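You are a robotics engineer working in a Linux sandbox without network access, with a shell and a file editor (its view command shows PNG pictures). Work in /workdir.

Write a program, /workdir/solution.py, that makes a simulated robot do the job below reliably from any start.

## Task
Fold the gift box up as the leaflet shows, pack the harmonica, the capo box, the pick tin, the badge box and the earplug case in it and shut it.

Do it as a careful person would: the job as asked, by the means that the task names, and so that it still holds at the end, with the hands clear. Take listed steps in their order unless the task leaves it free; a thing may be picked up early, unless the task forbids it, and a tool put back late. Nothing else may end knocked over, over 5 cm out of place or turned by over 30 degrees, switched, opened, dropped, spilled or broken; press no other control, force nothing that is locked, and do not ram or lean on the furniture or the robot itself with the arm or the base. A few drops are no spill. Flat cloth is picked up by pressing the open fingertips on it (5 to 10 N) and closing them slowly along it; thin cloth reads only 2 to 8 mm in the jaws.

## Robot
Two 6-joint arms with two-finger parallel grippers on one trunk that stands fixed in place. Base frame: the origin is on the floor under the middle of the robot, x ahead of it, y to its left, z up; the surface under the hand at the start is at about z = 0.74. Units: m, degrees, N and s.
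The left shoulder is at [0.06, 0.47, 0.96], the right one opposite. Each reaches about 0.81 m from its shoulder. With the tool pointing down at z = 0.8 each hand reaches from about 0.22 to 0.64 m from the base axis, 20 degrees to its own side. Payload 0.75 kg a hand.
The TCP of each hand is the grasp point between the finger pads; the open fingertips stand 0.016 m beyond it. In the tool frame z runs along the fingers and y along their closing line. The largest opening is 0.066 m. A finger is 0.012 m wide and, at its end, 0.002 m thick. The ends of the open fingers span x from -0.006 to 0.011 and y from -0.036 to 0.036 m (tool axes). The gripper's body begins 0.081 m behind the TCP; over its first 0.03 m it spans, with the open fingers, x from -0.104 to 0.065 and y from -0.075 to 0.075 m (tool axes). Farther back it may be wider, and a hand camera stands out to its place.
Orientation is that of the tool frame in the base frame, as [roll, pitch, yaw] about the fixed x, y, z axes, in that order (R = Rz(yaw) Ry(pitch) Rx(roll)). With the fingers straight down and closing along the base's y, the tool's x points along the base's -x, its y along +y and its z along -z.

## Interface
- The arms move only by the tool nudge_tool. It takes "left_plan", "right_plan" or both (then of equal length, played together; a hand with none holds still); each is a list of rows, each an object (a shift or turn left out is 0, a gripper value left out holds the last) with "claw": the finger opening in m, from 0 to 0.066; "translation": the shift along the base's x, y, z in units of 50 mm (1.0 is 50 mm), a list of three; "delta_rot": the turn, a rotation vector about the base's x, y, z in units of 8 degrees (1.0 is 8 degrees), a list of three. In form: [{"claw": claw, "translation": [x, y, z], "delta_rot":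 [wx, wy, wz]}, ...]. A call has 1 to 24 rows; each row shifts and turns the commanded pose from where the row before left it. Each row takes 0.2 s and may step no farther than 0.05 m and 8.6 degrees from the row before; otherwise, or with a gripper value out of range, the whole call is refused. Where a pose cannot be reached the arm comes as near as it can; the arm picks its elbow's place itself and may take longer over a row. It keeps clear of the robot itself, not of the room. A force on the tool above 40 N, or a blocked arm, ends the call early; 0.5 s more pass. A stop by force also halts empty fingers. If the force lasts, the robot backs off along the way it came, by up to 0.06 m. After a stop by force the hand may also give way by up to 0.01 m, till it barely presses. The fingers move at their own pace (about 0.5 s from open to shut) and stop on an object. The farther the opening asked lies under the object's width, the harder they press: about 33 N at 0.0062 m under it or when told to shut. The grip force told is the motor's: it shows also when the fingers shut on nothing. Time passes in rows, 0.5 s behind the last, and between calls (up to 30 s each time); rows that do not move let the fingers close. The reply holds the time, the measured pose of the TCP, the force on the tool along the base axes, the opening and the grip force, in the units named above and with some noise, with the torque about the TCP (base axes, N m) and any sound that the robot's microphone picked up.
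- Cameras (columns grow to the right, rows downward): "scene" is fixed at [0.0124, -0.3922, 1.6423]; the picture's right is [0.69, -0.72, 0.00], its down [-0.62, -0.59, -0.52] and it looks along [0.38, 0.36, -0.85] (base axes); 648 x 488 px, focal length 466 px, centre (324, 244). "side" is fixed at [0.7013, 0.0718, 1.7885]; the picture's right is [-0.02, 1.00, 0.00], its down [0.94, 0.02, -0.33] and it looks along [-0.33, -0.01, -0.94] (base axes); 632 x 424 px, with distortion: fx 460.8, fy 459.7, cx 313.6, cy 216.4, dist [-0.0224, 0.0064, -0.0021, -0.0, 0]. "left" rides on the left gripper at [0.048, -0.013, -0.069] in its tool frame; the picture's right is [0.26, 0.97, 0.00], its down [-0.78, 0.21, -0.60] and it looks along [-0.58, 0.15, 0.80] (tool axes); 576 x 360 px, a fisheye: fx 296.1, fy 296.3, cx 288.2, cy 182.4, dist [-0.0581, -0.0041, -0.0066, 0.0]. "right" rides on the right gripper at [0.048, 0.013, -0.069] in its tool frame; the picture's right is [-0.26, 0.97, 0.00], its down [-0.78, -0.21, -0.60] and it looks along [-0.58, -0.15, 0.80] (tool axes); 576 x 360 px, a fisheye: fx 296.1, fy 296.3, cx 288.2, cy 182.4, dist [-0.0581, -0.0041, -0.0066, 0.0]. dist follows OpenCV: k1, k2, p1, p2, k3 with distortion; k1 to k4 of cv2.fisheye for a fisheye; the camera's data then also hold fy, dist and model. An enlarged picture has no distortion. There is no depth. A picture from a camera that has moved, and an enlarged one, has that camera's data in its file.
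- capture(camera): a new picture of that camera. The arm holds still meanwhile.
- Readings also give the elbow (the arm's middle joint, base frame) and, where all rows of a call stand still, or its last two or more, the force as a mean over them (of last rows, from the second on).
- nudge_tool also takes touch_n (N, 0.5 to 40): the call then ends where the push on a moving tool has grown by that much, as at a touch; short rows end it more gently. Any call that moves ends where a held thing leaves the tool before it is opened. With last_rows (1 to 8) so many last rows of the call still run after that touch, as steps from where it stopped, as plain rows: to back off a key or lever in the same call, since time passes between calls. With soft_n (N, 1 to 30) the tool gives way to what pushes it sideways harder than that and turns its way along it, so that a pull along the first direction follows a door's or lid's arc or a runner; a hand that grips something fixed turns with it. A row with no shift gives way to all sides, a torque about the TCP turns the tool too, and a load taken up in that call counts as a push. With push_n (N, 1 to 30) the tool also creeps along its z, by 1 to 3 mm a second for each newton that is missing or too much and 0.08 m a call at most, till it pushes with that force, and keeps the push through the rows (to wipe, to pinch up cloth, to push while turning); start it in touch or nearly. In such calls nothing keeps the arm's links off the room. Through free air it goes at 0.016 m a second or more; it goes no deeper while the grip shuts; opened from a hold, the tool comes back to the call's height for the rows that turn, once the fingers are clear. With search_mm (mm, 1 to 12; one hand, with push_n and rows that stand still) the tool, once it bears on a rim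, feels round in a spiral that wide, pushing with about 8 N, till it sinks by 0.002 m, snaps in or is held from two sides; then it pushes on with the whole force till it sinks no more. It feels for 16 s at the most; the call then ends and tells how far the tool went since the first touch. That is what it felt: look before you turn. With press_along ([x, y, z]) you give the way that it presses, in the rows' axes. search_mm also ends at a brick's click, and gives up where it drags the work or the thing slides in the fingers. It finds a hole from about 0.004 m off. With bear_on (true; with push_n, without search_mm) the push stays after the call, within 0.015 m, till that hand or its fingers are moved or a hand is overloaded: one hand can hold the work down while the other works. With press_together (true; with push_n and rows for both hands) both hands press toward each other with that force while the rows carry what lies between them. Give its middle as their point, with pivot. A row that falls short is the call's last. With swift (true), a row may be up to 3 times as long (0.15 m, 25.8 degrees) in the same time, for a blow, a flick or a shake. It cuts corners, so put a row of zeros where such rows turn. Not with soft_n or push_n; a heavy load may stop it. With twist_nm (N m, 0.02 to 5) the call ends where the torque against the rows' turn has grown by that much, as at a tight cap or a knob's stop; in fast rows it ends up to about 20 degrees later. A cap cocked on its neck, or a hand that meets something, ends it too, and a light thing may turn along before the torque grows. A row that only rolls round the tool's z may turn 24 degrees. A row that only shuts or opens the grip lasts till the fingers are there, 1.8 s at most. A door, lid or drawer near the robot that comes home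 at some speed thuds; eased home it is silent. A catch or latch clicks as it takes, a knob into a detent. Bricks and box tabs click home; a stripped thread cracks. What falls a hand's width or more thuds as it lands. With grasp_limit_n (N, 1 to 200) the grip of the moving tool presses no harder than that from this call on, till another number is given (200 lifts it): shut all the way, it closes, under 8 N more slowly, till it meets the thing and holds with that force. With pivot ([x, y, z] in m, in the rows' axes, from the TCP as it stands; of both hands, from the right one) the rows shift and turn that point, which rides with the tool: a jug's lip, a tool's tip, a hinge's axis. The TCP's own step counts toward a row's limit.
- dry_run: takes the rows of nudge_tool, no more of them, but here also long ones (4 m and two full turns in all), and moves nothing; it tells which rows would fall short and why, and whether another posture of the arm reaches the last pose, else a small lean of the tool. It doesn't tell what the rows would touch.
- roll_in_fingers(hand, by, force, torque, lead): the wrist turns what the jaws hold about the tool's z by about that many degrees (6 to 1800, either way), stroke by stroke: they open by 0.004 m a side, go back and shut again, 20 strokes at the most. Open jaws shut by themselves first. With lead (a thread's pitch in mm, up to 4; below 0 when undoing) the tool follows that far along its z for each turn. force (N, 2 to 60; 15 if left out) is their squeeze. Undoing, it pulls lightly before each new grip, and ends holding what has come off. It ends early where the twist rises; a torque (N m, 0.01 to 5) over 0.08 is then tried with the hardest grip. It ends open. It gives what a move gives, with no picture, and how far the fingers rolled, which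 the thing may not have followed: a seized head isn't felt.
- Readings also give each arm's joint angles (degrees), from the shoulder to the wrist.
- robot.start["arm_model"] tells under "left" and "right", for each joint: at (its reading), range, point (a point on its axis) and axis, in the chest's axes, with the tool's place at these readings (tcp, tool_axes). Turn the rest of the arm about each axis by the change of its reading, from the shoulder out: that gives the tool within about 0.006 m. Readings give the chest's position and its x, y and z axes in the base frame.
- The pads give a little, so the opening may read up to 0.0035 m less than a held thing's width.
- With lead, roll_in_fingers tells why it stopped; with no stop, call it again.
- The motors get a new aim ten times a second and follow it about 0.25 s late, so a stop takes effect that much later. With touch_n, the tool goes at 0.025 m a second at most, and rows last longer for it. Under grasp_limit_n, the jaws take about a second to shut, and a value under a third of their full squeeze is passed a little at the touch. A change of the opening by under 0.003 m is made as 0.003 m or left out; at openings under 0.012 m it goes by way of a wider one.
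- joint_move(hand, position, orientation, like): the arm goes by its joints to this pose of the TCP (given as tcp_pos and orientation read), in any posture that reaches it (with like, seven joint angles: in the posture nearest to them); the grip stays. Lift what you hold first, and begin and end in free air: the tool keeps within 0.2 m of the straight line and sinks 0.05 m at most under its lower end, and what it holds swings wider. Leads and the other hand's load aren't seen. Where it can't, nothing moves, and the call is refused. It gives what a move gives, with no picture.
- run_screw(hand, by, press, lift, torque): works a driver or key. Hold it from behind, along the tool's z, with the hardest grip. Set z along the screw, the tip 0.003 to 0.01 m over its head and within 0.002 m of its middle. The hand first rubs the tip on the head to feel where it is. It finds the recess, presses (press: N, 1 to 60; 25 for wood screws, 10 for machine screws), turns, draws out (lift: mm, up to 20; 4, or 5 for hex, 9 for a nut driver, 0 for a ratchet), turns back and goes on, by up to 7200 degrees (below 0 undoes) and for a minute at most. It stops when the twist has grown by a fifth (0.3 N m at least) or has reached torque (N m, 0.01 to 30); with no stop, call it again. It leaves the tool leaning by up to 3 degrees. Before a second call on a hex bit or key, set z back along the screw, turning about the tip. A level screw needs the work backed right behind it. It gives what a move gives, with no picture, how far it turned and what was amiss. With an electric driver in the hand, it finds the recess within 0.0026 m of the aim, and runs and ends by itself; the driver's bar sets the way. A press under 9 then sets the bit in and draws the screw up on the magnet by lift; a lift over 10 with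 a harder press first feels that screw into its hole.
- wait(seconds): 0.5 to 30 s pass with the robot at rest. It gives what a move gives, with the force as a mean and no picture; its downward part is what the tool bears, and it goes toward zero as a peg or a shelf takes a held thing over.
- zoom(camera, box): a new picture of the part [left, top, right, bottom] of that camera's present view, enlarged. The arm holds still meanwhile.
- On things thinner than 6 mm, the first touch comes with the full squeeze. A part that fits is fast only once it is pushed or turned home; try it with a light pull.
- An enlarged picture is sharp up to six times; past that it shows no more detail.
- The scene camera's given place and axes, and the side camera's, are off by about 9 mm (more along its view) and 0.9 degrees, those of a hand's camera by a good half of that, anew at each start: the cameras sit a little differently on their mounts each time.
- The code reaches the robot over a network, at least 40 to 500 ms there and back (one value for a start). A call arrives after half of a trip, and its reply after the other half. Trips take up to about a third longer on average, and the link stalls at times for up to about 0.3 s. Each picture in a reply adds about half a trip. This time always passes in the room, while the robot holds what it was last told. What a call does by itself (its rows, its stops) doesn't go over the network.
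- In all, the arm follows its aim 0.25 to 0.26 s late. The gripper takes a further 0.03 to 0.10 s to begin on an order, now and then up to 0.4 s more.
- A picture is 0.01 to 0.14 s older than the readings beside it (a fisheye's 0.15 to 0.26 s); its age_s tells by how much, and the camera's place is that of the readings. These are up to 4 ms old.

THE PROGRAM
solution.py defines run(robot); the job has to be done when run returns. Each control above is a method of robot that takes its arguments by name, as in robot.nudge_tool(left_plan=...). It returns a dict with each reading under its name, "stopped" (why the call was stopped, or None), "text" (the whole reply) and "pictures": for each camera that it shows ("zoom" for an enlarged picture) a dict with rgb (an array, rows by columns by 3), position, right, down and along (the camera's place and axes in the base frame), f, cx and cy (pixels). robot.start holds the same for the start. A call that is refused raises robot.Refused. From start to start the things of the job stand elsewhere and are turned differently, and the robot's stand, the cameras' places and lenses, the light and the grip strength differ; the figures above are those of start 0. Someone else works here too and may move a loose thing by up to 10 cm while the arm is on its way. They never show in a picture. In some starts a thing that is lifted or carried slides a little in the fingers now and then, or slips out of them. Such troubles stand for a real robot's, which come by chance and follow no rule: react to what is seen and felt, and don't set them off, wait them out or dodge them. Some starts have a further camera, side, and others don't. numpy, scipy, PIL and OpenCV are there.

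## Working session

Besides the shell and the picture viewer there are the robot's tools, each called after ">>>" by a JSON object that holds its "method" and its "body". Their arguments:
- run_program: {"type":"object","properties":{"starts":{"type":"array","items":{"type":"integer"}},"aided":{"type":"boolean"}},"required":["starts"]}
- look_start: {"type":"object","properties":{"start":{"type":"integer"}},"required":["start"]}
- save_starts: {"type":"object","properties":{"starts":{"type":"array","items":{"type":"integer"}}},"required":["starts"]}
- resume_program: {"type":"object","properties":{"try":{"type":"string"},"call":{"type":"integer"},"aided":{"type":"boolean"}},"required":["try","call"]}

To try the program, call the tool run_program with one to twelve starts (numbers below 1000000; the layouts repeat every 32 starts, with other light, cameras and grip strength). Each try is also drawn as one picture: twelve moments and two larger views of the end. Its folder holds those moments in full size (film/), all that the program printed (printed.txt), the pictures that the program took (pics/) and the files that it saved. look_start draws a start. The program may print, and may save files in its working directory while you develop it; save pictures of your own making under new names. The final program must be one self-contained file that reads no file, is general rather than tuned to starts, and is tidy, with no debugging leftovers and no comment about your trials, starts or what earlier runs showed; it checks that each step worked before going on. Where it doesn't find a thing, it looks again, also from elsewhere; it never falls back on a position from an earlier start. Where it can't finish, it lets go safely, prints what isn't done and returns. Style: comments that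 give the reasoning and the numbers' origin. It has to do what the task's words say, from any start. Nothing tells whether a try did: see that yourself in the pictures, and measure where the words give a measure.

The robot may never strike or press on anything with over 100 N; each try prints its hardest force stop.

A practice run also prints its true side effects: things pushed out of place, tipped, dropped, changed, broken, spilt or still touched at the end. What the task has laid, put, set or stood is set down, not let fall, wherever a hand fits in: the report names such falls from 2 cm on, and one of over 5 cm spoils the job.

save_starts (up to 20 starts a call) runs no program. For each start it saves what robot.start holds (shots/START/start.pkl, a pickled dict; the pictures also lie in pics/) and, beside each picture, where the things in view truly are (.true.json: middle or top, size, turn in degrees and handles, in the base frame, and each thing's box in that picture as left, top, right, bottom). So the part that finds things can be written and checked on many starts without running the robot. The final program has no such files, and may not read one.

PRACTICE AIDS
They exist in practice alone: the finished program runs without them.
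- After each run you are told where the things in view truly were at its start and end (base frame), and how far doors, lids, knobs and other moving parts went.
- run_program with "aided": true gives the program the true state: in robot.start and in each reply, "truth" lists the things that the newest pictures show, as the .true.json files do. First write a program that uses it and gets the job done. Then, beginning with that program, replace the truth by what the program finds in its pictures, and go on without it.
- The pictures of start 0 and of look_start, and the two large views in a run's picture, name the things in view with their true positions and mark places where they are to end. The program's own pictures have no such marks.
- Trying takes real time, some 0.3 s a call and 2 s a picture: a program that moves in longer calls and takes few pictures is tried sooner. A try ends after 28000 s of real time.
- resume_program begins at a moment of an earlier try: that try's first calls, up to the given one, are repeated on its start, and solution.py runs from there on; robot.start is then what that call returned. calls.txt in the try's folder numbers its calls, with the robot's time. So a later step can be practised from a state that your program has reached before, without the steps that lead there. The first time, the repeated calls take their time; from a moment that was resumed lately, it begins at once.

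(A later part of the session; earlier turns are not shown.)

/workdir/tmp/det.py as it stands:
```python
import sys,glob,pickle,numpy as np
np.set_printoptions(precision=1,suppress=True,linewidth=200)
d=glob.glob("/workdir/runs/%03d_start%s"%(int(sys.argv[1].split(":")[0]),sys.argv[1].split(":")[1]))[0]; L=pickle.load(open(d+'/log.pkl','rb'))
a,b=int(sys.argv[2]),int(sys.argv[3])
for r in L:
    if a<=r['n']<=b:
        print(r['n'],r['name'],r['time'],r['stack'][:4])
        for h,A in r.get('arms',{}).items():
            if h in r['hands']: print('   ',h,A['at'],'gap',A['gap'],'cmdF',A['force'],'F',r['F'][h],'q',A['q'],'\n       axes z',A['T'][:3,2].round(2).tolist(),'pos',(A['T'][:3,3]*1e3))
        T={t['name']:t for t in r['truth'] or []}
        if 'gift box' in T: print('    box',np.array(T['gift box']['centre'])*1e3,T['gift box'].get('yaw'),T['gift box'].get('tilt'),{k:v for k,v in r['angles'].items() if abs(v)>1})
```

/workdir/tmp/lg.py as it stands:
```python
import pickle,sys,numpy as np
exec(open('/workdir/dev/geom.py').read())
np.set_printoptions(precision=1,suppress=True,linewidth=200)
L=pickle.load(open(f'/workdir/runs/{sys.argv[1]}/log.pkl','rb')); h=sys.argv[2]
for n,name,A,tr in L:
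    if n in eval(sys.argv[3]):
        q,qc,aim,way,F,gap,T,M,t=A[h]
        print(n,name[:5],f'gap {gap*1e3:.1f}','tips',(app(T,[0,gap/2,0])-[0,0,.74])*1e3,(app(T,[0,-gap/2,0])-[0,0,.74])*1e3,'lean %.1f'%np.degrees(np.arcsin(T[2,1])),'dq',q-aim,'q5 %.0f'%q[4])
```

```bash
cd /workdir && cat tmp/ph.py; python3 lg.py 75:107 800 845 | cut -c1-220
```

```text
import pickle,glob,sys,numpy as np
np.set_printoptions(precision=1,suppress=True)
for d in sorted(glob.glob('/workdir/runs/07[1-9]_start*')):
    try: L=pickle.load(open(d+'/log.pkl','rb'))
    except Exception: continue
    E=[e for e in L if any(s.startswith('press_home') for s in e['stack']) and 'arms' in e]
    if not E: continue
    fr='right' if E[0]['box'][0][1,1]>0 else 'left'; re_='left' if fr=='right' else 'right'
    P=[e for e in E if e['arms'][re_]['force'].any()]
    if not P: continue
    c=[e for e in P if any('click' in t for t in e['text'])]
    S=[e for e in L if any(s.startswith('press_seam') for s in e['stack']) and 'arms' in e and e['arms'][fr]['force'].any()]
    f=lambda e:f"{e['arms'][re_]['at'][1]-e['arms'][fr]['at'][1]:.1f}/{e['arms'][re_]['at'][2]:.0f}"
    print(d[-11:],'rear-front y / z: first',f(P[0]),'click',f(c[0]) if c else None,'end',f(P[-1]),'front y',round(P[-1]['arms'][fr]['at'][1],1),'F',np.array(P[-1]['F'][re_]),'| seam',[(round(-e['arms'][fr]['force'][2]),round(np.linalg.norm(e['F'][fr]))) for e in S[1::2]])
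/workdir/runs/075_start107 1 888
800 bring/carry l[-32 -35 20] e[-2 2 -6] g33 inner:101 top:78 front:90 back:42 far front ear:90 near front ear:90 near side:89 far side:89 near back ear:85 <gift 373 -15 741 0 0> 
801 carry/settle l[-31 -33 20] e[-1 3 -6] g33  
802 carry/settle l[-29 -35 23] e[1 2 -2] g33  <badg 342 -50 762 180 8> 
803 bring/carry l[-27 -42 19] e[3 -6 5] g33  <badg 344 -57 757 -179 10> 
804 carry/settle l[-29 -39 15] e[1 -2 2] g33  <badg 341 -54 754 180 8> 
805 carry/settle l[-30 -37 16] e[0 -0 2] g33  <badg 341 -51 754 -180 8> 
806 carry/claw l[-31 -33 14] e[-1 3 -0] g41  <capo 339 2 753 179 0> <badg 341 -50 752 -179 0> 
807 bring/carry l[-32 -32 74] e[-2 5 -4] g41  <harm 347 36 753 -2 0> <badg 339 -47 752 -180 0> 
808 view_of/park l[-106 415 243] e[-4 2 1] g41 far wing:95 flap:76 near wing:89 
809 view_of/park l[-106 415 243] e[-4 3 1] g41  
810 view_of/go r[-50 -68 91] e[0 -0 -1] g66  
811 view_of/wait  
812 seek/view_of  fit 0.89 moved [ 0.  -3.5] off [ 2.3 -1.8] 0.5  | badge box 0.78 [341.  -46.7] off [2.  0.3] 0
813 view_of/park r[-116 -381 242] e[-2 0 0] g66  
814 go/claw l[-98 422 242] e[-6 3 0] g66  
815 view_of/go l[74 370 92] e[2 -1 1] g66 far back ear:93 
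816 view_of/wait  
817 seek/view_of   | earplug case 0.90 [468.5 346.8] off [-0.5  3.8] 58
818 carry/go l[105 362 34] e[1 2 -0] g66  
819 carry/settle l[106 360 33] e[1 -0 -1] g66  
820 carry/settle l[105 359 33] e[1 -1 -1] g66  
821 bring/carry l[108 357 10] e[4 -3 1] g66  <work 775 470 800 -95 0> 
822 carry/settle l[104 360 8] e[-1 -0 -1] g66  
823 carry/claw l[102 361 7] e[-3 1 -2] g40  
824 carry/go l[53 35 171] e[-3 2 -0] g40  <earp 424 20 912 -132 6> 
825 carry/wait  
826 bring/carry  fit 0.80 moved [-3.8  3.9] off [-1.5  2.1] -1.1 
827 bring/carry l[56 28 33] e[0 -5 7] g40 back:24 near back ear:83 <earp 426 16 774 -133 6> 
828 carry/settle l[55 27 30] e[-1 -6 5] g40  
829 carry/settle l[55 27 28] e[-1 -5 3] g40 back:22 <gift 372 -14 744 0 1> <harm 348 35 756 -2 1> <capo 339 4 756 178 1> <badg 340 -47 755 -180 1> <earp 424 15 770 -133 6> 
830 bring/carry l[56 28 21] e[-0 -4 8] g40 back:19 <gift 374 -15 755 1 8> <harm 352 35 770 -2 8> <capo 343 4 771 178 8> <pick 425 -39 758 178 8> <badg 344 -47 770 -180 8> <earp 425 17 763 -133 5> 
831 carry/settle l[59 30 16] e[3 -2 3] g40  <gift 386 -13 742 1 0> <harm 355 35 753 -2 0> <capo 350 2 753 179 0> <pick 437 -38 752 179 0> <badg 351 -47 752 -179 0> <earp 429 18 758 -133 6> 
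832 carry/settle l[57 34 12] e[1 2 -1] g40 back:17 <harm 352 37 753 -2 0> <earp 426 22 754 -132 2> 
833 carry/claw l[56 36 9] e[-0 4 -4] g48 far back ear:90 <gift 391 -11 741 0 0> <harm 347 41 753 -2 0> <capo 353 4 753 178 0> <pick 440 -38 752 178 0> <badg 355 -45 752 -179 0> <earp 429 23 753 -132 0> 
834 bring/carry l[57 38 166] e[1 6 -5] g49 back:22 
835 go/claw l[57 38 169] e[1 5 -2] g66  
836 view_of/go l[32 62 90] e[-1 1 -2] g66 lid:-3 
837 view_of/wait  
838 seek/view_of  fit 0.95 moved [21.2  7.3] off [0.7 5.3] -0.2  | earplug case 0.82 [429.3  26.8] off [1.3 1.8] -39
839 look_at_lid/park l[-124 407 242] e[-2 2 0] g66  
840 look_at_lid/go r[-1 -100 129] e[-1 0 -1] g66  
841 look_at_lid/wait  
842 shut/look_at_lid  fit 0.74 moved [ 0.7 -6.5] off [ 1.4 -1.2] 0.4 back:21(22) lid:6(-3)
843 go/claw r[-2 -93 129] e[-1 0 -1] g0  
844 hold/go r[2 -72 67] e[2 1 1] g0  
845 close_lid/hold r[1 -72 58] e[1 1 2] g0  
```

```bash
cd /workdir && cat src/g_carry.py src/h_job.py
```

```text
# -------------------------------------------------------------------------------------------------- moving the things

GRIP_HEIGHT = 0.007  # the fingers touch with their ends, so this holds a thing about at its middle
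GRIP = 12  # N: ample for 100 g, and light enough for a carton
FOUND = 0.52  # a true match scores over 0.55 and a false one under 0.47


class Carrier(Folder):
    """Finding the things, and carrying them."""

    def __init__(self, robot):
        super().__init__(robot)
        self.things, self.fallen = {}, set()
        self.taken = np.zeros(CELLS.shape[:2], bool)  # where the box and the hands need the table

    def nearest_arm(self, xy):
        return self.arms['left' if xy[1] > 0.02 * self.box.T[1, 1] else 'right']

    def view_of(self, arm, xy, distance):
        """A picture of a spot on the table from this far behind the fingertips."""
        target = np.r_[xy, TABLE + 0.01]
        leans = (pose(target, pointing(heading(target - SHOULDER[arm.hand]), lean))
                 for lean in range(-25 if xy[0] < PLATFORM[0] + 0.09 else 0, 41, 5))  # to see past the platform
        poses = (self.lifted([T @ pose((0.2 * distance + 0.02, 0, -distance))])[0] for T in leans)
        self.park(self.other(arm))
        self.go(arm, next((T for T in poses if arm.stretch(T) < EASY_STRETCH), self.parked(arm)), OPEN)
        picture = self.view(arm)
        self.note_table(picture)
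        if abs(self.local(target)).max() < 100 and not self.locate(arm, picture=picture):
            self.look_at_lid()
        return picture

    def spot(self, picture, name, xy, radius):
        """Looks for a thing around a spot and notes where it is."""
        thing, quality = find_thing(picture, name, np.linalg.norm(CELLS - xy, axis=2) < radius,
                                    tumbled=name in self.fallen)
        if quality > FOUND:
            self.things[name] = thing
        return quality > FOUND

    def survey(self, *names):
        """Looks over the table till all these things are found. The views overlap where the fingers hide a part."""
        missing = set(names)
        for x, y in ((0.45, 0.38), (0.27, 0.28), (0.58, 0.36), (0.27, 0.42), (0.38, 0.48), (0.5, 0.2), (0.28, 0.1)):
            for side in (-1, 1):
                if missing:
                    xy = np.array([x, y * side])
                    picture = self.view_of(self.nearest_arm(xy), xy, 0.22)
                    missing -= {name for name in missing if self.spot(picture, name, xy, 0.3)}
        if missing:
            raise Trouble(f'cannot find the {" or the ".join(sorted(missing))}')

    def seek(self, name):
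        """Finds a thing from close by. It may have been moved or have slipped, so the search widens."""
        for _ in range(4):
            xy = self.things[name].xy
            arm = self.nearest_arm(xy)
            if not any(self.spot(self.view_of(arm, xy, distance), name, xy, radius)
                       for distance, radius in ((0.08, 0.09), (0.2, 0.25))):
                self.survey(name)
            elif np.linalg.norm(self.things[name].xy - xy) < 0.03:
                return
        raise Trouble(f'cannot make out the {name}')

    def strain(self, arm, T, gap, name):
        """What speaks against a pose of the hand: a long reach, a wrist near its limit, a touch on anything known,
        and its body over what is not bare table, since something tall may stand there."""
        q = arm.joints(T)
        if q is None or arm.stretch(T) > EASY_STRETCH + 0.012:
            return np.inf
        points = apply(T, gripper(gap))
        room = min(self.box.clearance(points), apply(T, BODY)[:, 2].min() - TABLE - 0.03,
                   (points[:, ::2] - PLATFORM).max(1).min() - 0.015,
                   *(thing.clearance(points) for thing in self.things.values() if thing.name != name))
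        return (1e3 * max(arm.stretch(T) - EASY_STRETCH + 0.02, 0) + 5e3 * max(0.003 - room, 0)
                + 0.6 * (self.wood[cells(apply(T, BODY))] < 0).sum()
                + 0.03 * abs(q[5]) + 0.5 * max(abs(q[5]) - 140, 0) + 0.5 * max(20 - abs(q[4]), 0))

    def plan(self, arm, thing, places):
        """The least strained way to grip a thing across its width and set it on one of the places (pose, cost). The
        hand may lean along the thing, the same at both ends, and come a little askew, as the jaws square it up."""
        spins = range(0, 360, 15) if thing.round else (0, 180)
        skews = (0,) if thing.round else (0, -12, 12)
        best = (np.inf, None, None, None)
        for lean in range(-30, 41, 10):
            def hand(T, spin):
                return T @ pose(UP * GRIP_HEIGHT, pointing(spin, lean))

            picks = [(self.strain(arm, T, min(thing.size[1] + 22, OPEN), thing.name) + abs(skew), T)
                     for spin, skew in product(spins, skews) for T in [hand(thing.T, spin + skew)]]
            puts = [(self.strain(arm, T, thing.size[1] + 8, thing.name) + cost, T, place)
                    for (place, cost), spin in product(places, spins) for T in [hand(place, spin)]]
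            if puts:
                pick, put = (min(options, key=lambda option: option[0]) for options in (picks, puts))
                best = min(best, (pick[0] + put[0] + 0.2 * abs(lean), pick[1], *put[1:]), key=lambda option: option[0])
        return best

    def carry(self, arm, thing, pick, put, place, into_box):
        """Picks a thing up, carries it low and sets it down."""
        width = thing.size[1]
        self.park(self.other(arm))
        self.go(arm, pose(UP * 0.025) @ pick, min(width + 22, OPEN), height=0.05)
        self.settle(arm)
        self.line(arm, pick, step=0.008, free=True)
        self.settle(arm)
        self.claw(arm, 0, limit=GRIP)
        if not width - 5 < arm.gap < width + 3:
            raise Trouble(f'the {thing.name} is not between the fingers')
        try:
            self.go(arm, self.lifted([put], 0.045)[0], height=0.045)
            before = self.box.T
            if into_box and self.locate(arm):
                if apart(before, self.box.T)[0] > 0.01:  # more than the arms differ by: the thing hid too many edges
                    self.box.T = before
                put, place = (self.box.T @ inverse(before) @ T for T in (put, place))
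            self.line(arm, pose(UP * 0.012) @ put, step=0.012, free=True)
            self.settle(arm)
            self.line(arm, put, step=0.004)
            self.settle(arm)
            if arm.gap < width - 5:
                raise Trouble(f'the {thing.name} has slipped out')
        except Trouble:
            self.wait(1)
            if arm.gap < width - 5:
                self.fallen.add(thing.name)
                self.things[thing.name] = thing.moved(*arm.now()[:2, 3], thing.yaw)
            else:
                self.go(arm, pick, height=0.045)  # back to where it came from, rather than letting it fall
            raise
        self.claw(arm, width + 7)
        self.things[thing.name] = thing.moved(*place[:2, 3], heading(place[:, 0]))
        self.line(arm, self.lifted([put], 0.05)[0], step=0.012)

    def pull(self, arm, thing):
        """Hooks the shut fingertips behind a thing that is too far to grip, and draws it some 8 cm nearer."""
        azimuth = heading(thing.xy - SHOULDER[arm.hand][:2])
        away = np.r_[cos_sin(azimuth), 0]
        behind = min(thing.size[:2] / 2e3 / (abs(away @ thing.T[:3, :2]) + 1e-6)) + 0.022

        def at(distance):
            place = apply(thing.T, UP * 0.009) + away * distance
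            poses = [pose(place, pointing(azimuth, lean)) for lean in range(0, 46, 3)]
            return next((T for T in poses if arm.stretch(T) < EASY_STRETCH), poses[-1])

        self.go(arm, pose(UP * 0.025) @ at(behind), 0)
        self.settle(arm)
        self.line(arm, *map(at, behind - np.linspace(0, 0.09, 4)), step=0.008)
        self.rise(arm)
        self.things[thing.name] = thing.moved(*thing.xy - 0.075 * away[:2], thing.yaw)

    def free_spots(self, thing):
        """The nearest spots of bare table where a thing, lying along x, is out of the way and easy to grip."""
        others = painted([other.outline() for other in self.things.values() if other.name != thing.name], 4)
        bare = (cv2.blur(self.wood, (7, 7)) > 0) | painted([thing.outline()], 14)
        fits = np.ones(CELLS.shape[:2], bool)
        for free, room in ((bare, (30, 30)), (~others, (24, 56)), (~self.taken, (12, 12))):
            kernel = np.ones(((thing.size[:2] + room) / GRID / 1e3).astype('i'), np.uint8)
            fits &= cv2.erode(free.astype(np.uint8), kernel) > 0
        spots = CELLS[::10, ::10][fits[::10, ::10]]
        spots = spots[(spots[:, 0] > 0.3) & (np.linalg.norm(abs(spots) - SHOULDER['left'][:2], axis=1) < 0.54)]
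        distances = np.linalg.norm(spots - thing.xy, axis=1)
        return [(pose(UP * 0.001) @ on_table(*spots[i], 0), 100 * distances[i]) for i in distances.argsort()[:6]]

    def bring(self, name, there, places_in_box=None):
        """Moves a thing till it is seen to be there: into the box if one grip serves both ends, else to a free spot."""
        for _ in range(10):
            try:
                self.seek(name)
                thing = self.things[name]
                if there(thing):
                    return
                arm = self.nearest_arm(thing.xy)
                direct = self.plan(arm, thing, places_in_box(thing) if places_in_box else [])
                plan = direct if direct[0] < 90 else self.plan(arm, thing, self.free_spots(thing))
                if plan[0] < 150:
                    self.carry(arm, thing, *plan[1:], into_box=plan is direct)
                else:
                    self.pull(arm, thing)
            except Trouble as trouble:
                print(f'move the {name}: {trouble}')
                for arm in self.at_work(self.front, self.rear):
                    self.back_off(arm)
        raise Trouble(f'could not move the {name}')
# ------------------------------------------------------------------------------------------------------------ the job

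# Where each thing lies in the box, with its length along x (mm), and how far the hand leans toward the lid to keep the
# wedge of its fingers off the nearest wall. This leaves a finger's room between them, and room for wings and flap.
# The long things go in from the back to the front, so that opening fingers nudge them away from the flap's way.
PLACES = {'harmonica': (-29, 50, -14), 'capo box': (-36, 8, 0), 'pick tin': (49, -26, 6),
          'badge box': (-30, -38, 15), 'earplug case': (56, 33, -6)}
# The table that the hands sweep around the box while they fold it (mm).
ELBOW_ROOM = symmetric([(55, -345), (55, -200), (200, -150), (200, 265), (110, 345), (45, 380)])


class Job(Carrier):
    """The steps of the job."""

    def station(self, x=0.395, y=-0.06):
        """The box square to the robot. At the default place both arms reach all that they have to fold."""
        side = np.sign(self.box.T[1, 1])
        return pose(UP * (self.box.T[2, 3] - TABLE)) @ Box.lying(x, y * side, 90 - 90 * side).T

    def find_all(self):
        self.find_box()
        self.calibrate_arms()
        self.survey(*THINGS)
        # To raise a near panel, a finger has to stand on the table 0.156 m this side of the box's middle. The blank
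        # may hide the table's edge in places, so the nearer readings count. The platform needs 0.415 m in any case.
        bare = cv2.blur(self.wood, (5, 15))[:, abs(CELLS[0, :, 1]) < 0.35] > 0.5
        edge = np.percentile(CELLS[bare.argmax(0)[bare.any(0)], 0, 0], 25)
        self.outer = self.station(np.clip(edge + 0.172, 0.415, 0.455))

    def make_room(self):
        sweep = [Box(blend(self.box.T, self.outer, share)) for share in np.linspace(0, 1, 12)]
        self.taken = painted([outline for box in sweep for outline in box.outlines()], 15) | painted(
            [apply(T, np.c_[ELBOW_ROOM, np.zeros(len(ELBOW_ROOM))] / 1e3) for T in (self.outer, self.station(0.36))])

        def clear(thing):
            return not (painted([thing.outline()]) & self.taken).any()

        for name in THINGS:
            if not clear(self.things[name]):
                self.bring(name, clear)
        self.park(self.rear)
        self.look(self.front, -130)

    def raise_sides(self):
        front, rear = self.front, self.rear
        self.slide(self.outer, front)
        self.crease(front, 'near side', (-90, -40, 0), (-1, 0, 0), 53, TO_LID, tilt=8)
        self.slide(self.station(0.34), front)
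        self.crease(front, 'far side', (90, -40, 0), AWAY, 53, TO_LID, tilt=8)
        self.slide(self.station(), front)
        # The inner wall's edge is lifted a little now, while a finger can still pin the card: the roll starts under it.
        # The pin stands in the middle of the 7 mm strip between the two walls, or the wrong crease would bend.
        self.crease(front, 'inner', (0, -133.4, 0), TO_FRONT, 52, AWAY, slightly=True)
        self.slide(self.station(), front)
        self.hold(rear, (0, 100, 0), (0, -0.6, -1), 20)
        for side in (NEAR, FAR):
            ears = [WHICH[side] + 'front ear', WHICH[side] + 'back ear']
            self.box.angle.update(dict.fromkeys(ears, -22))  # they meet the card as the side goes over, and bend back
            self.overbend(front, WHICH[side] + 'side', (96.5 * side, -15, 0), (side, 0, 0), 53, (0, 0.15, -1), TO_FRONT,
                          93, lead=16 + 6 * side, also=ears)  # the arm is softer at the far side

    def fold_front_ears(self):
        self.front_ear(NEAR)
        self.front_ear(FAR)

    def roll_front_wall(self):
        def action():
            if self.box.angle['front'] < 18:
                self.hold(self.rear, (5, -40, 0), (0.15, -0.8, -1), 24)
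                self.look(self.front, -170, 'inner')
                self.lift_front()
            self.hold(self.rear, (0, 62, 0), (0, -0.6, -1), 20)
            # Seen from behind, the wall stands out against the table.
            self.look(self.front, -110, 'front', 'inner', *(['top'] if self.box.angle['top'] else []), top=TO_FRONT)
            if self.box.angle['front'] < 18:
                return
            try:
                self.roll()
                self.press_home()
            finally:
                if self.box.angle['front'] < 90:
                    self.claw(self.front, OPEN)  # or the springing wall would cling to the fingers and lift the box
                    self.rise(self.front, 0.08)

        self.attempt('lock the front wall', self.front, action, lambda: self.box.angle['front'] == 90, tries=5)
        for side in (NEAR, FAR):
            self.box.angle.update({WHICH[side] + 'side': 90, WHICH[side] + 'front ear': 90})

    def fold_back_ears(self):
        front = self.front
        self.line(front, self.tips((-5, -71, 12), (0, 0.09, -1), AWAY), angle=4)  # it holds the box by the roll
        self.claw(front, 0)
        front.contact = np.zeros(3)
        self.push(front, 10)
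        self.look(self.rear, 130, 'near back ear', 'far back ear')
        self.back_ear(NEAR)
        self.back_ear(FAR)
        self.push(front, 0)
        self.claw(front, 30)
        self.rise(front, 0.07)
        self.park(front)

    def fold_wings_and_flap(self):
        """These need the table under the lid, so they are creased before the back wall goes up."""
        rear = self.rear
        self.slide(self.outer, rear)
        self.crease(rear, 'near wing', (-85.3, 217, 0), (-1, 0, 0), 45, TO_FRONT)
        self.slide(self.station(), rear)
        self.crease(rear, 'far wing', (85.3, 217, 0), AWAY, 45, TO_FRONT)
        self.crease(rear, 'flap', (0, 266.2, 0), TO_LID, 45, AWAY)
        self.slide(self.station(), rear)
        self.hold(self.front, (0, 33, 0), (0, 0.22, -1), 20)
        for side in (NEAR, FAR):
            hinge = (91.8 * side, 215, 0)
            self.overbend(rear, WHICH[side] + 'wing', hinge, (side, 0, 0), 45, (0, -0.1, -1), TO_FRONT, 92)
        # The flap is left short of square: its spring against the front wall is what keeps the lid shut.
        self.overbend(rear, 'flap', (0, 272.7, 0), TO_LID, 45, (0.1, 0, -1), AWAY, 72)

    def raise_back_wall(self):
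        def action():
            self.hold(self.front, (25, -15, 0), (0, 0.25, -1), 20)
            if self.box.angle['back'] < 18:
                self.lift_lid()
            self.raise_back()
            self.rise(self.front, 0.07)

        def raised():
            self.look_at_lid()
            return self.box.angle['back'] >= 35

        self.slide(self.station(0.38, 0), self.rear)  # where both hands reach into it
        self.attempt('raise the back wall', self.rear, action, raised)

    def pack(self, name):
        x, y, lean = PLACES[name]

        def places(thing):
            flat = pose(self.point((x, y, CARD + 1)), turn(UP * heading(self.vector(AWAY))))
            axis = np.cross(UP, self.vector(TO_LID))
            return [(pose(UP * thing.size[1] / 2e3 * abs(cos_sin(angle)[1])) @ about(flat[:3, 3], axis * angle) @ flat,
                     0.3 * abs(angle - lean)) for angle in (lean - 6, lean, lean + 6)]

        def inside(thing):
            corners = self.local(thing.outline())
            return abs(corners[:, 0]).max() < 89 and -61 < corners[:, 1].min() and corners[:, 1].max() < 70

        self.bring(name, inside, places)

    def shut(self):
        forces = iter((12, 20, 26, 26))  # more force pushes a wing past a thing that is in its way

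        def opening():  # from the near side, the lid's edges stand out against the table
            self.park(self.rear)
            place = np.array([-130, 5, 140])
            self.go(self.front, self.tips(place, self.outward(self.front, place, 8), AWAY), OPEN)
            if not self.locate(self.front, 'back', 'lid'):
                self.look(self.front, -130, 'back', 'lid')
            return 180 - self.box.angle['back'] - self.box.angle['lid']

        def action():
            if self.box.angle['back'] + self.box.angle['lid'] < 166:  # the flap is not in yet
                self.close_lid()
                if opening() > 14:
                    return
            self.press_seam(next(forces))

        self.look_at_lid()
        self.attempt('shut the lid', self.rear, action, lambda: opening() < 3, tries=4)
        self.park(self.front)

    def steps(self):
        return [('find the box and the things', self.find_all), ('make room', self.make_room),
                ('raise the sides', self.raise_sides), ('fold the front ears in', self.fold_front_ears),
                ('roll the front wall over', self.roll_front_wall), ('fold the back ears in', self.fold_back_ears),
                ('fold the wings and the flap', self.fold_wings_and_flap),
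                ('raise the back wall', self.raise_back_wall),
                *((f'pack the {name}', lambda name=name: self.pack(name)) for name in THINGS),
                ('shut the box', self.shut)]


def run(robot):
    job = Job(robot)
    steps = job.steps()
    for i, (what, step) in enumerate(steps):
        try:
            step()
        except Trouble as trouble:
            print(f'Stopped: {trouble}. Not done: {"; ".join(what for what, _ in steps[i:])}.')
            for arm in job.arms.values():
                job.back_off(arm)
            return
    print('The box is folded, packed and shut.')
```

```bash
cd /workdir && ls runs/075_start107 runs/075_start107/film; ls runs/075_start107/pics | tail -20; python3 tmp/det.py 75:107 824 834 | cut -c1-250
```

```text
runs/075_start107:
calls.txt
film
film.png
log.pkl
pics
printed.txt
solution.py
states.pkl

runs/075_start107/film:
00_0s.png
01_52s.png
02_100s.png
03_160s.png
04_255s.png
05_396s.png
06_651s.png
07_801s.png
08_1008s.png
09_1243s.png
10_1558s.png
11_1828s.png
848_right.json
848_right.png
852_left.json
852_left.png
865_left.json
865_left.png
878_right.json
878_right.png
883_left.json
883_left.png
892_left.json
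892_left.png
904_left.json
904_left.png
908_right.json
908_right.png
944_right.json
944_right.png
955_right.json
955_right.png
824 nudge_tool 1693.4 ['go:966', 'carry:1662', 'bring:1728', 'pack:1884']
    left [ 52.7  34.7 170.8] gap 40.300000000000004 cmdF [0. 0. 0.] F [4.4, -2.2, 5.7] q [ 41.   38.6  61.   29.4  70.4 112.7] 
       axes z [-0.13, -0.4, -0.91] pos [425.1  20.2 909. ]
    box [371. -14. 741.] 1.0 0 {'inner': 101.4, 'top': 77.7, 'back': 41.0, 'far front ear': 89.6, 'far back ear': 92.9, 'far wing': 95.1, 'flap': 76.1, 'far side': 88.8}
825 wait 1694.5 ['wait:482', 'view:489', 'locate:1012', 'carry:1664']
    box [371. -14. 741.] 1.0 0 {'inner': 101.4, 'top': 77.7, 'back': 41.0, 'far front ear': 89.6, 'far back ear': 92.9, 'far wing': 95.1, 'flap': 76.1, 'far side': 88.8}
826 capture None ['capture:485', 'view:492', 'locate:1012', 'carry:1664']
    box [371. -14. 741.] 1.0 0 {'inner': 101.4, 'top': 77.7, 'back': 41.0, 'far front ear': 89.6, 'far back ear': 92.9, 'far wing': 95.1, 'flap': 76.1, 'far side': 88.8}
827 nudge_tool 1698.0 ['line:463', 'carry:1668', 'bring:1728', 'pack:1884']
    left [56.4 27.6 32.6] gap 39.9 cmdF [0. 0. 0.] F [4.0, -2.7, 9.2] q [ 41.3  50.3  66.6  33.1  55.1 103.7] 
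       axes z [-0.13, -0.4, -0.91] pos [426.   15.6 770.8]
    box [372. -14. 741.] 0.0 0 {'inner': 101.4, 'top': 77.7, 'front': 89.6, 'back': 24.4, 'far front ear': 89.6, 'far back ear': 92.9, 'far wing': 94.7, 'far side': 88.6, 'near back ear': 83.0}
828 nudge_tool 1698.9 ['settle:475', 'carry:1669', 'bring:1728', 'pack:1884']
    left [55.3 26.7 30.4] gap 39.9 cmdF [0. 0. 0.] F [8.9, -10.5, 12.7] q [ 41.3  50.3  67.1  33.8  54.5 102.4] 
       axes z [-0.13, -0.4, -0.9] pos [424.9  14.7 768.6]
    box [372. -14. 742.] 0.0 0 {'inner': 101.4, 'top': 77.7, 'front': 89.6, 'back': 23.2, 'far front ear': 89.6, 'far back ear': 92.9, 'near side': 88.6, 'far side': 88.5, 'near back ear': 83.0}
829 nudge_tool 1699.7 ['settle:475', 'carry:1669', 'bring:1728', 'pack:1884']
    left [54.8 27.3 28.1] gap 39.9 cmdF [0. 0. 0.] F [9.1, -11.7, 13.4] q [ 41.2  50.4  67.5  34.1  54.1 102.2] 
       axes z [-0.13, -0.41, -0.9] pos [424.3  15.3 766.3]
    box [372. -14. 744.] 0.0 1 {'inner': 101.4, 'top': 77.7, 'front': 89.6, 'back': 22.0, 'far front ear': 89.7, 'far back ear': 92.9, 'near side': 88.6, 'far side': 88.5, 'near back ear': 83.0}
830 nudge_tool 1700.8 ['line:463', 'carry:1670', 'bring:1728', 'pack:1884']
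    left [55.6 28.4 20.9] gap 39.9 cmdF [0. 0. 0.] F [-16.7, 10.3, 16.8] q [ 41.1  51.1  67.6  34.3  53.4 101.5] 
       axes z [-0.13, -0.41, -0.9] pos [425.2  16.4 759. ]
    box [374. -15. 755.] 1.0 8 {'inner': 101.4, 'top': 77.7, 'front': 89.6, 'back': 19.3, 'far front ear': 89.9, 'far back ear': 92.9, 'near side': 88.6, 'far side': 88.4, 'near back ear': 83.0}
831 nudge_tool 1701.6 ['settle:475', 'carry:1671', 'bring:1728', 'pack:1884']
    left [59.3 30.1 16.3] gap 39.9 cmdF [0. 0. 0.] F [2.1, -4.3, 11.4] q [ 41.   51.5  67.6  33.7  52.5 102.1] 
       axes z [-0.12, -0.4, -0.91] pos [428.9  18.1 754.4]
    box [386. -13. 742.] 1.0 0 {'inner': 101.4, 'top': 77.7, 'front': 89.6, 'back': 18.8, 'far front ear': 89.9, 'far back ear': 92.8, 'near side': 88.6, 'far side': 88.4, 'near back ear': 82.9}
832 nudge_tool 1702.4 ['settle:475', 'carry:1671', 'bring:1728', 'pack:1884']
    left [56.7 33.8 11.8] gap 40.300000000000004 cmdF [0. 0. 0.] F [-4.8, 1.1, 7.7] q [ 41.   51.9  67.5  33.1  53.3 103.4] 
       axes z [-0.13, -0.38, -0.91] pos [426.2  21.8 750. ]
    box [387. -12. 741.] 1.0 0 {'inner': 101.4, 'top': 77.7, 'front': 89.6, 'back': 17.2, 'far front ear': 89.9, 'far back ear': 92.8, 'near side': 88.6, 'far side': 88.4, 'near back ear': 82.9}
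833 nudge_tool 1703.3 ['claw:479', 'carry:1682', 'bring:1728', 'pack:1884']
    left [55.8 36.2  8.9] gap 48.5 cmdF [0. 0. 0.] F [-5.3, 1.6, 7.3] q [ 40.9  52.2  67.5  32.9  53.7 103.8] 
       axes z [-0.14, -0.38, -0.92] pos [425.4  24.2 747.1]
    box [391. -11. 741.] 0.0 0 {'inner': 101.4, 'top': 77.7, 'front': 89.6, 'back': 16.3, 'far front ear': 89.9, 'far back ear': 89.9, 'near side': 88.6, 'far side': 88.4, 'near back ear': 82.9}
834 nudge_tool 1706.7 ['line:463', 'carry:1684', 'bring:1728', 'pack:1884']
    left [ 56.7  37.9 166. ] gap 49.2 cmdF [0. 0. 0.] F [-2.0, 2.3, -9.4] q [ 40.7  39.2  60.3  28.5  71.9 113. ] 
       axes z [-0.14, -0.38, -0.92] pos [426.2  25.9 904.2]
    box [390. -10. 741.] 0.0 0 {'inner': 101.4, 'top': 77.7, 'front': 89.6, 'back': 21.6, 'far front ear': 89.9, 'far back ear': 89.1, 'far wing': 93.7, 'far side': 88.5, 'near back ear': 82.9}
```

```bash
cd /workdir && cat dev/jolts.py; python3 dev/jolts.py 75 | cut -c1-220; python3 dev/jolts.py 74 | cut -c1-220
```

```text
import sys,glob,pickle,numpy as np
EDGE=[254,270,218,256,182,162,262,228,262,208,260,198,208,264,266,224,282,258,210,204,218,262,202,215,252,280,274,156,278,202,252,274]
for run in sys.argv[1:]:
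  for d in sorted(glob.glob(f'/workdir/runs/{int(run):03d}_*')):
    try: L=pickle.load(open(d+'/log.pkl','rb'))
    except Exception: continue
    last=None
    for r in L:
        st=[s.split(':')[0] for s in r['stack'] if s.split(':')[0] not in ('line','action')]
        t=next((t for t in r['truth'] or [] if t['name']=='gift box'),None)
        if t:
            p=np.r_[np.array(t['centre'])*1e3,t['yaw']]
            if last is not None and 'slide' not in st:
                dp=p-last; dp[3]=(dp[3]+180)%360-180
                if np.hypot(*dp[:2])>float(__import__('os').environ.get('MM',18)) or abs(dp[3])>7: print(d[-12:],'edge',EDGE[int(d.split('start')[1])%32],r['n'],'/'.join(st[:3][::-1]),last.round(),dp.round(),'!!' if r['text'] else '')
            last=p
/075_start69 edge 162 909 pack/bring/carry [376. -13. 756.   1.] [  6.  13. -15.   8.] 
```

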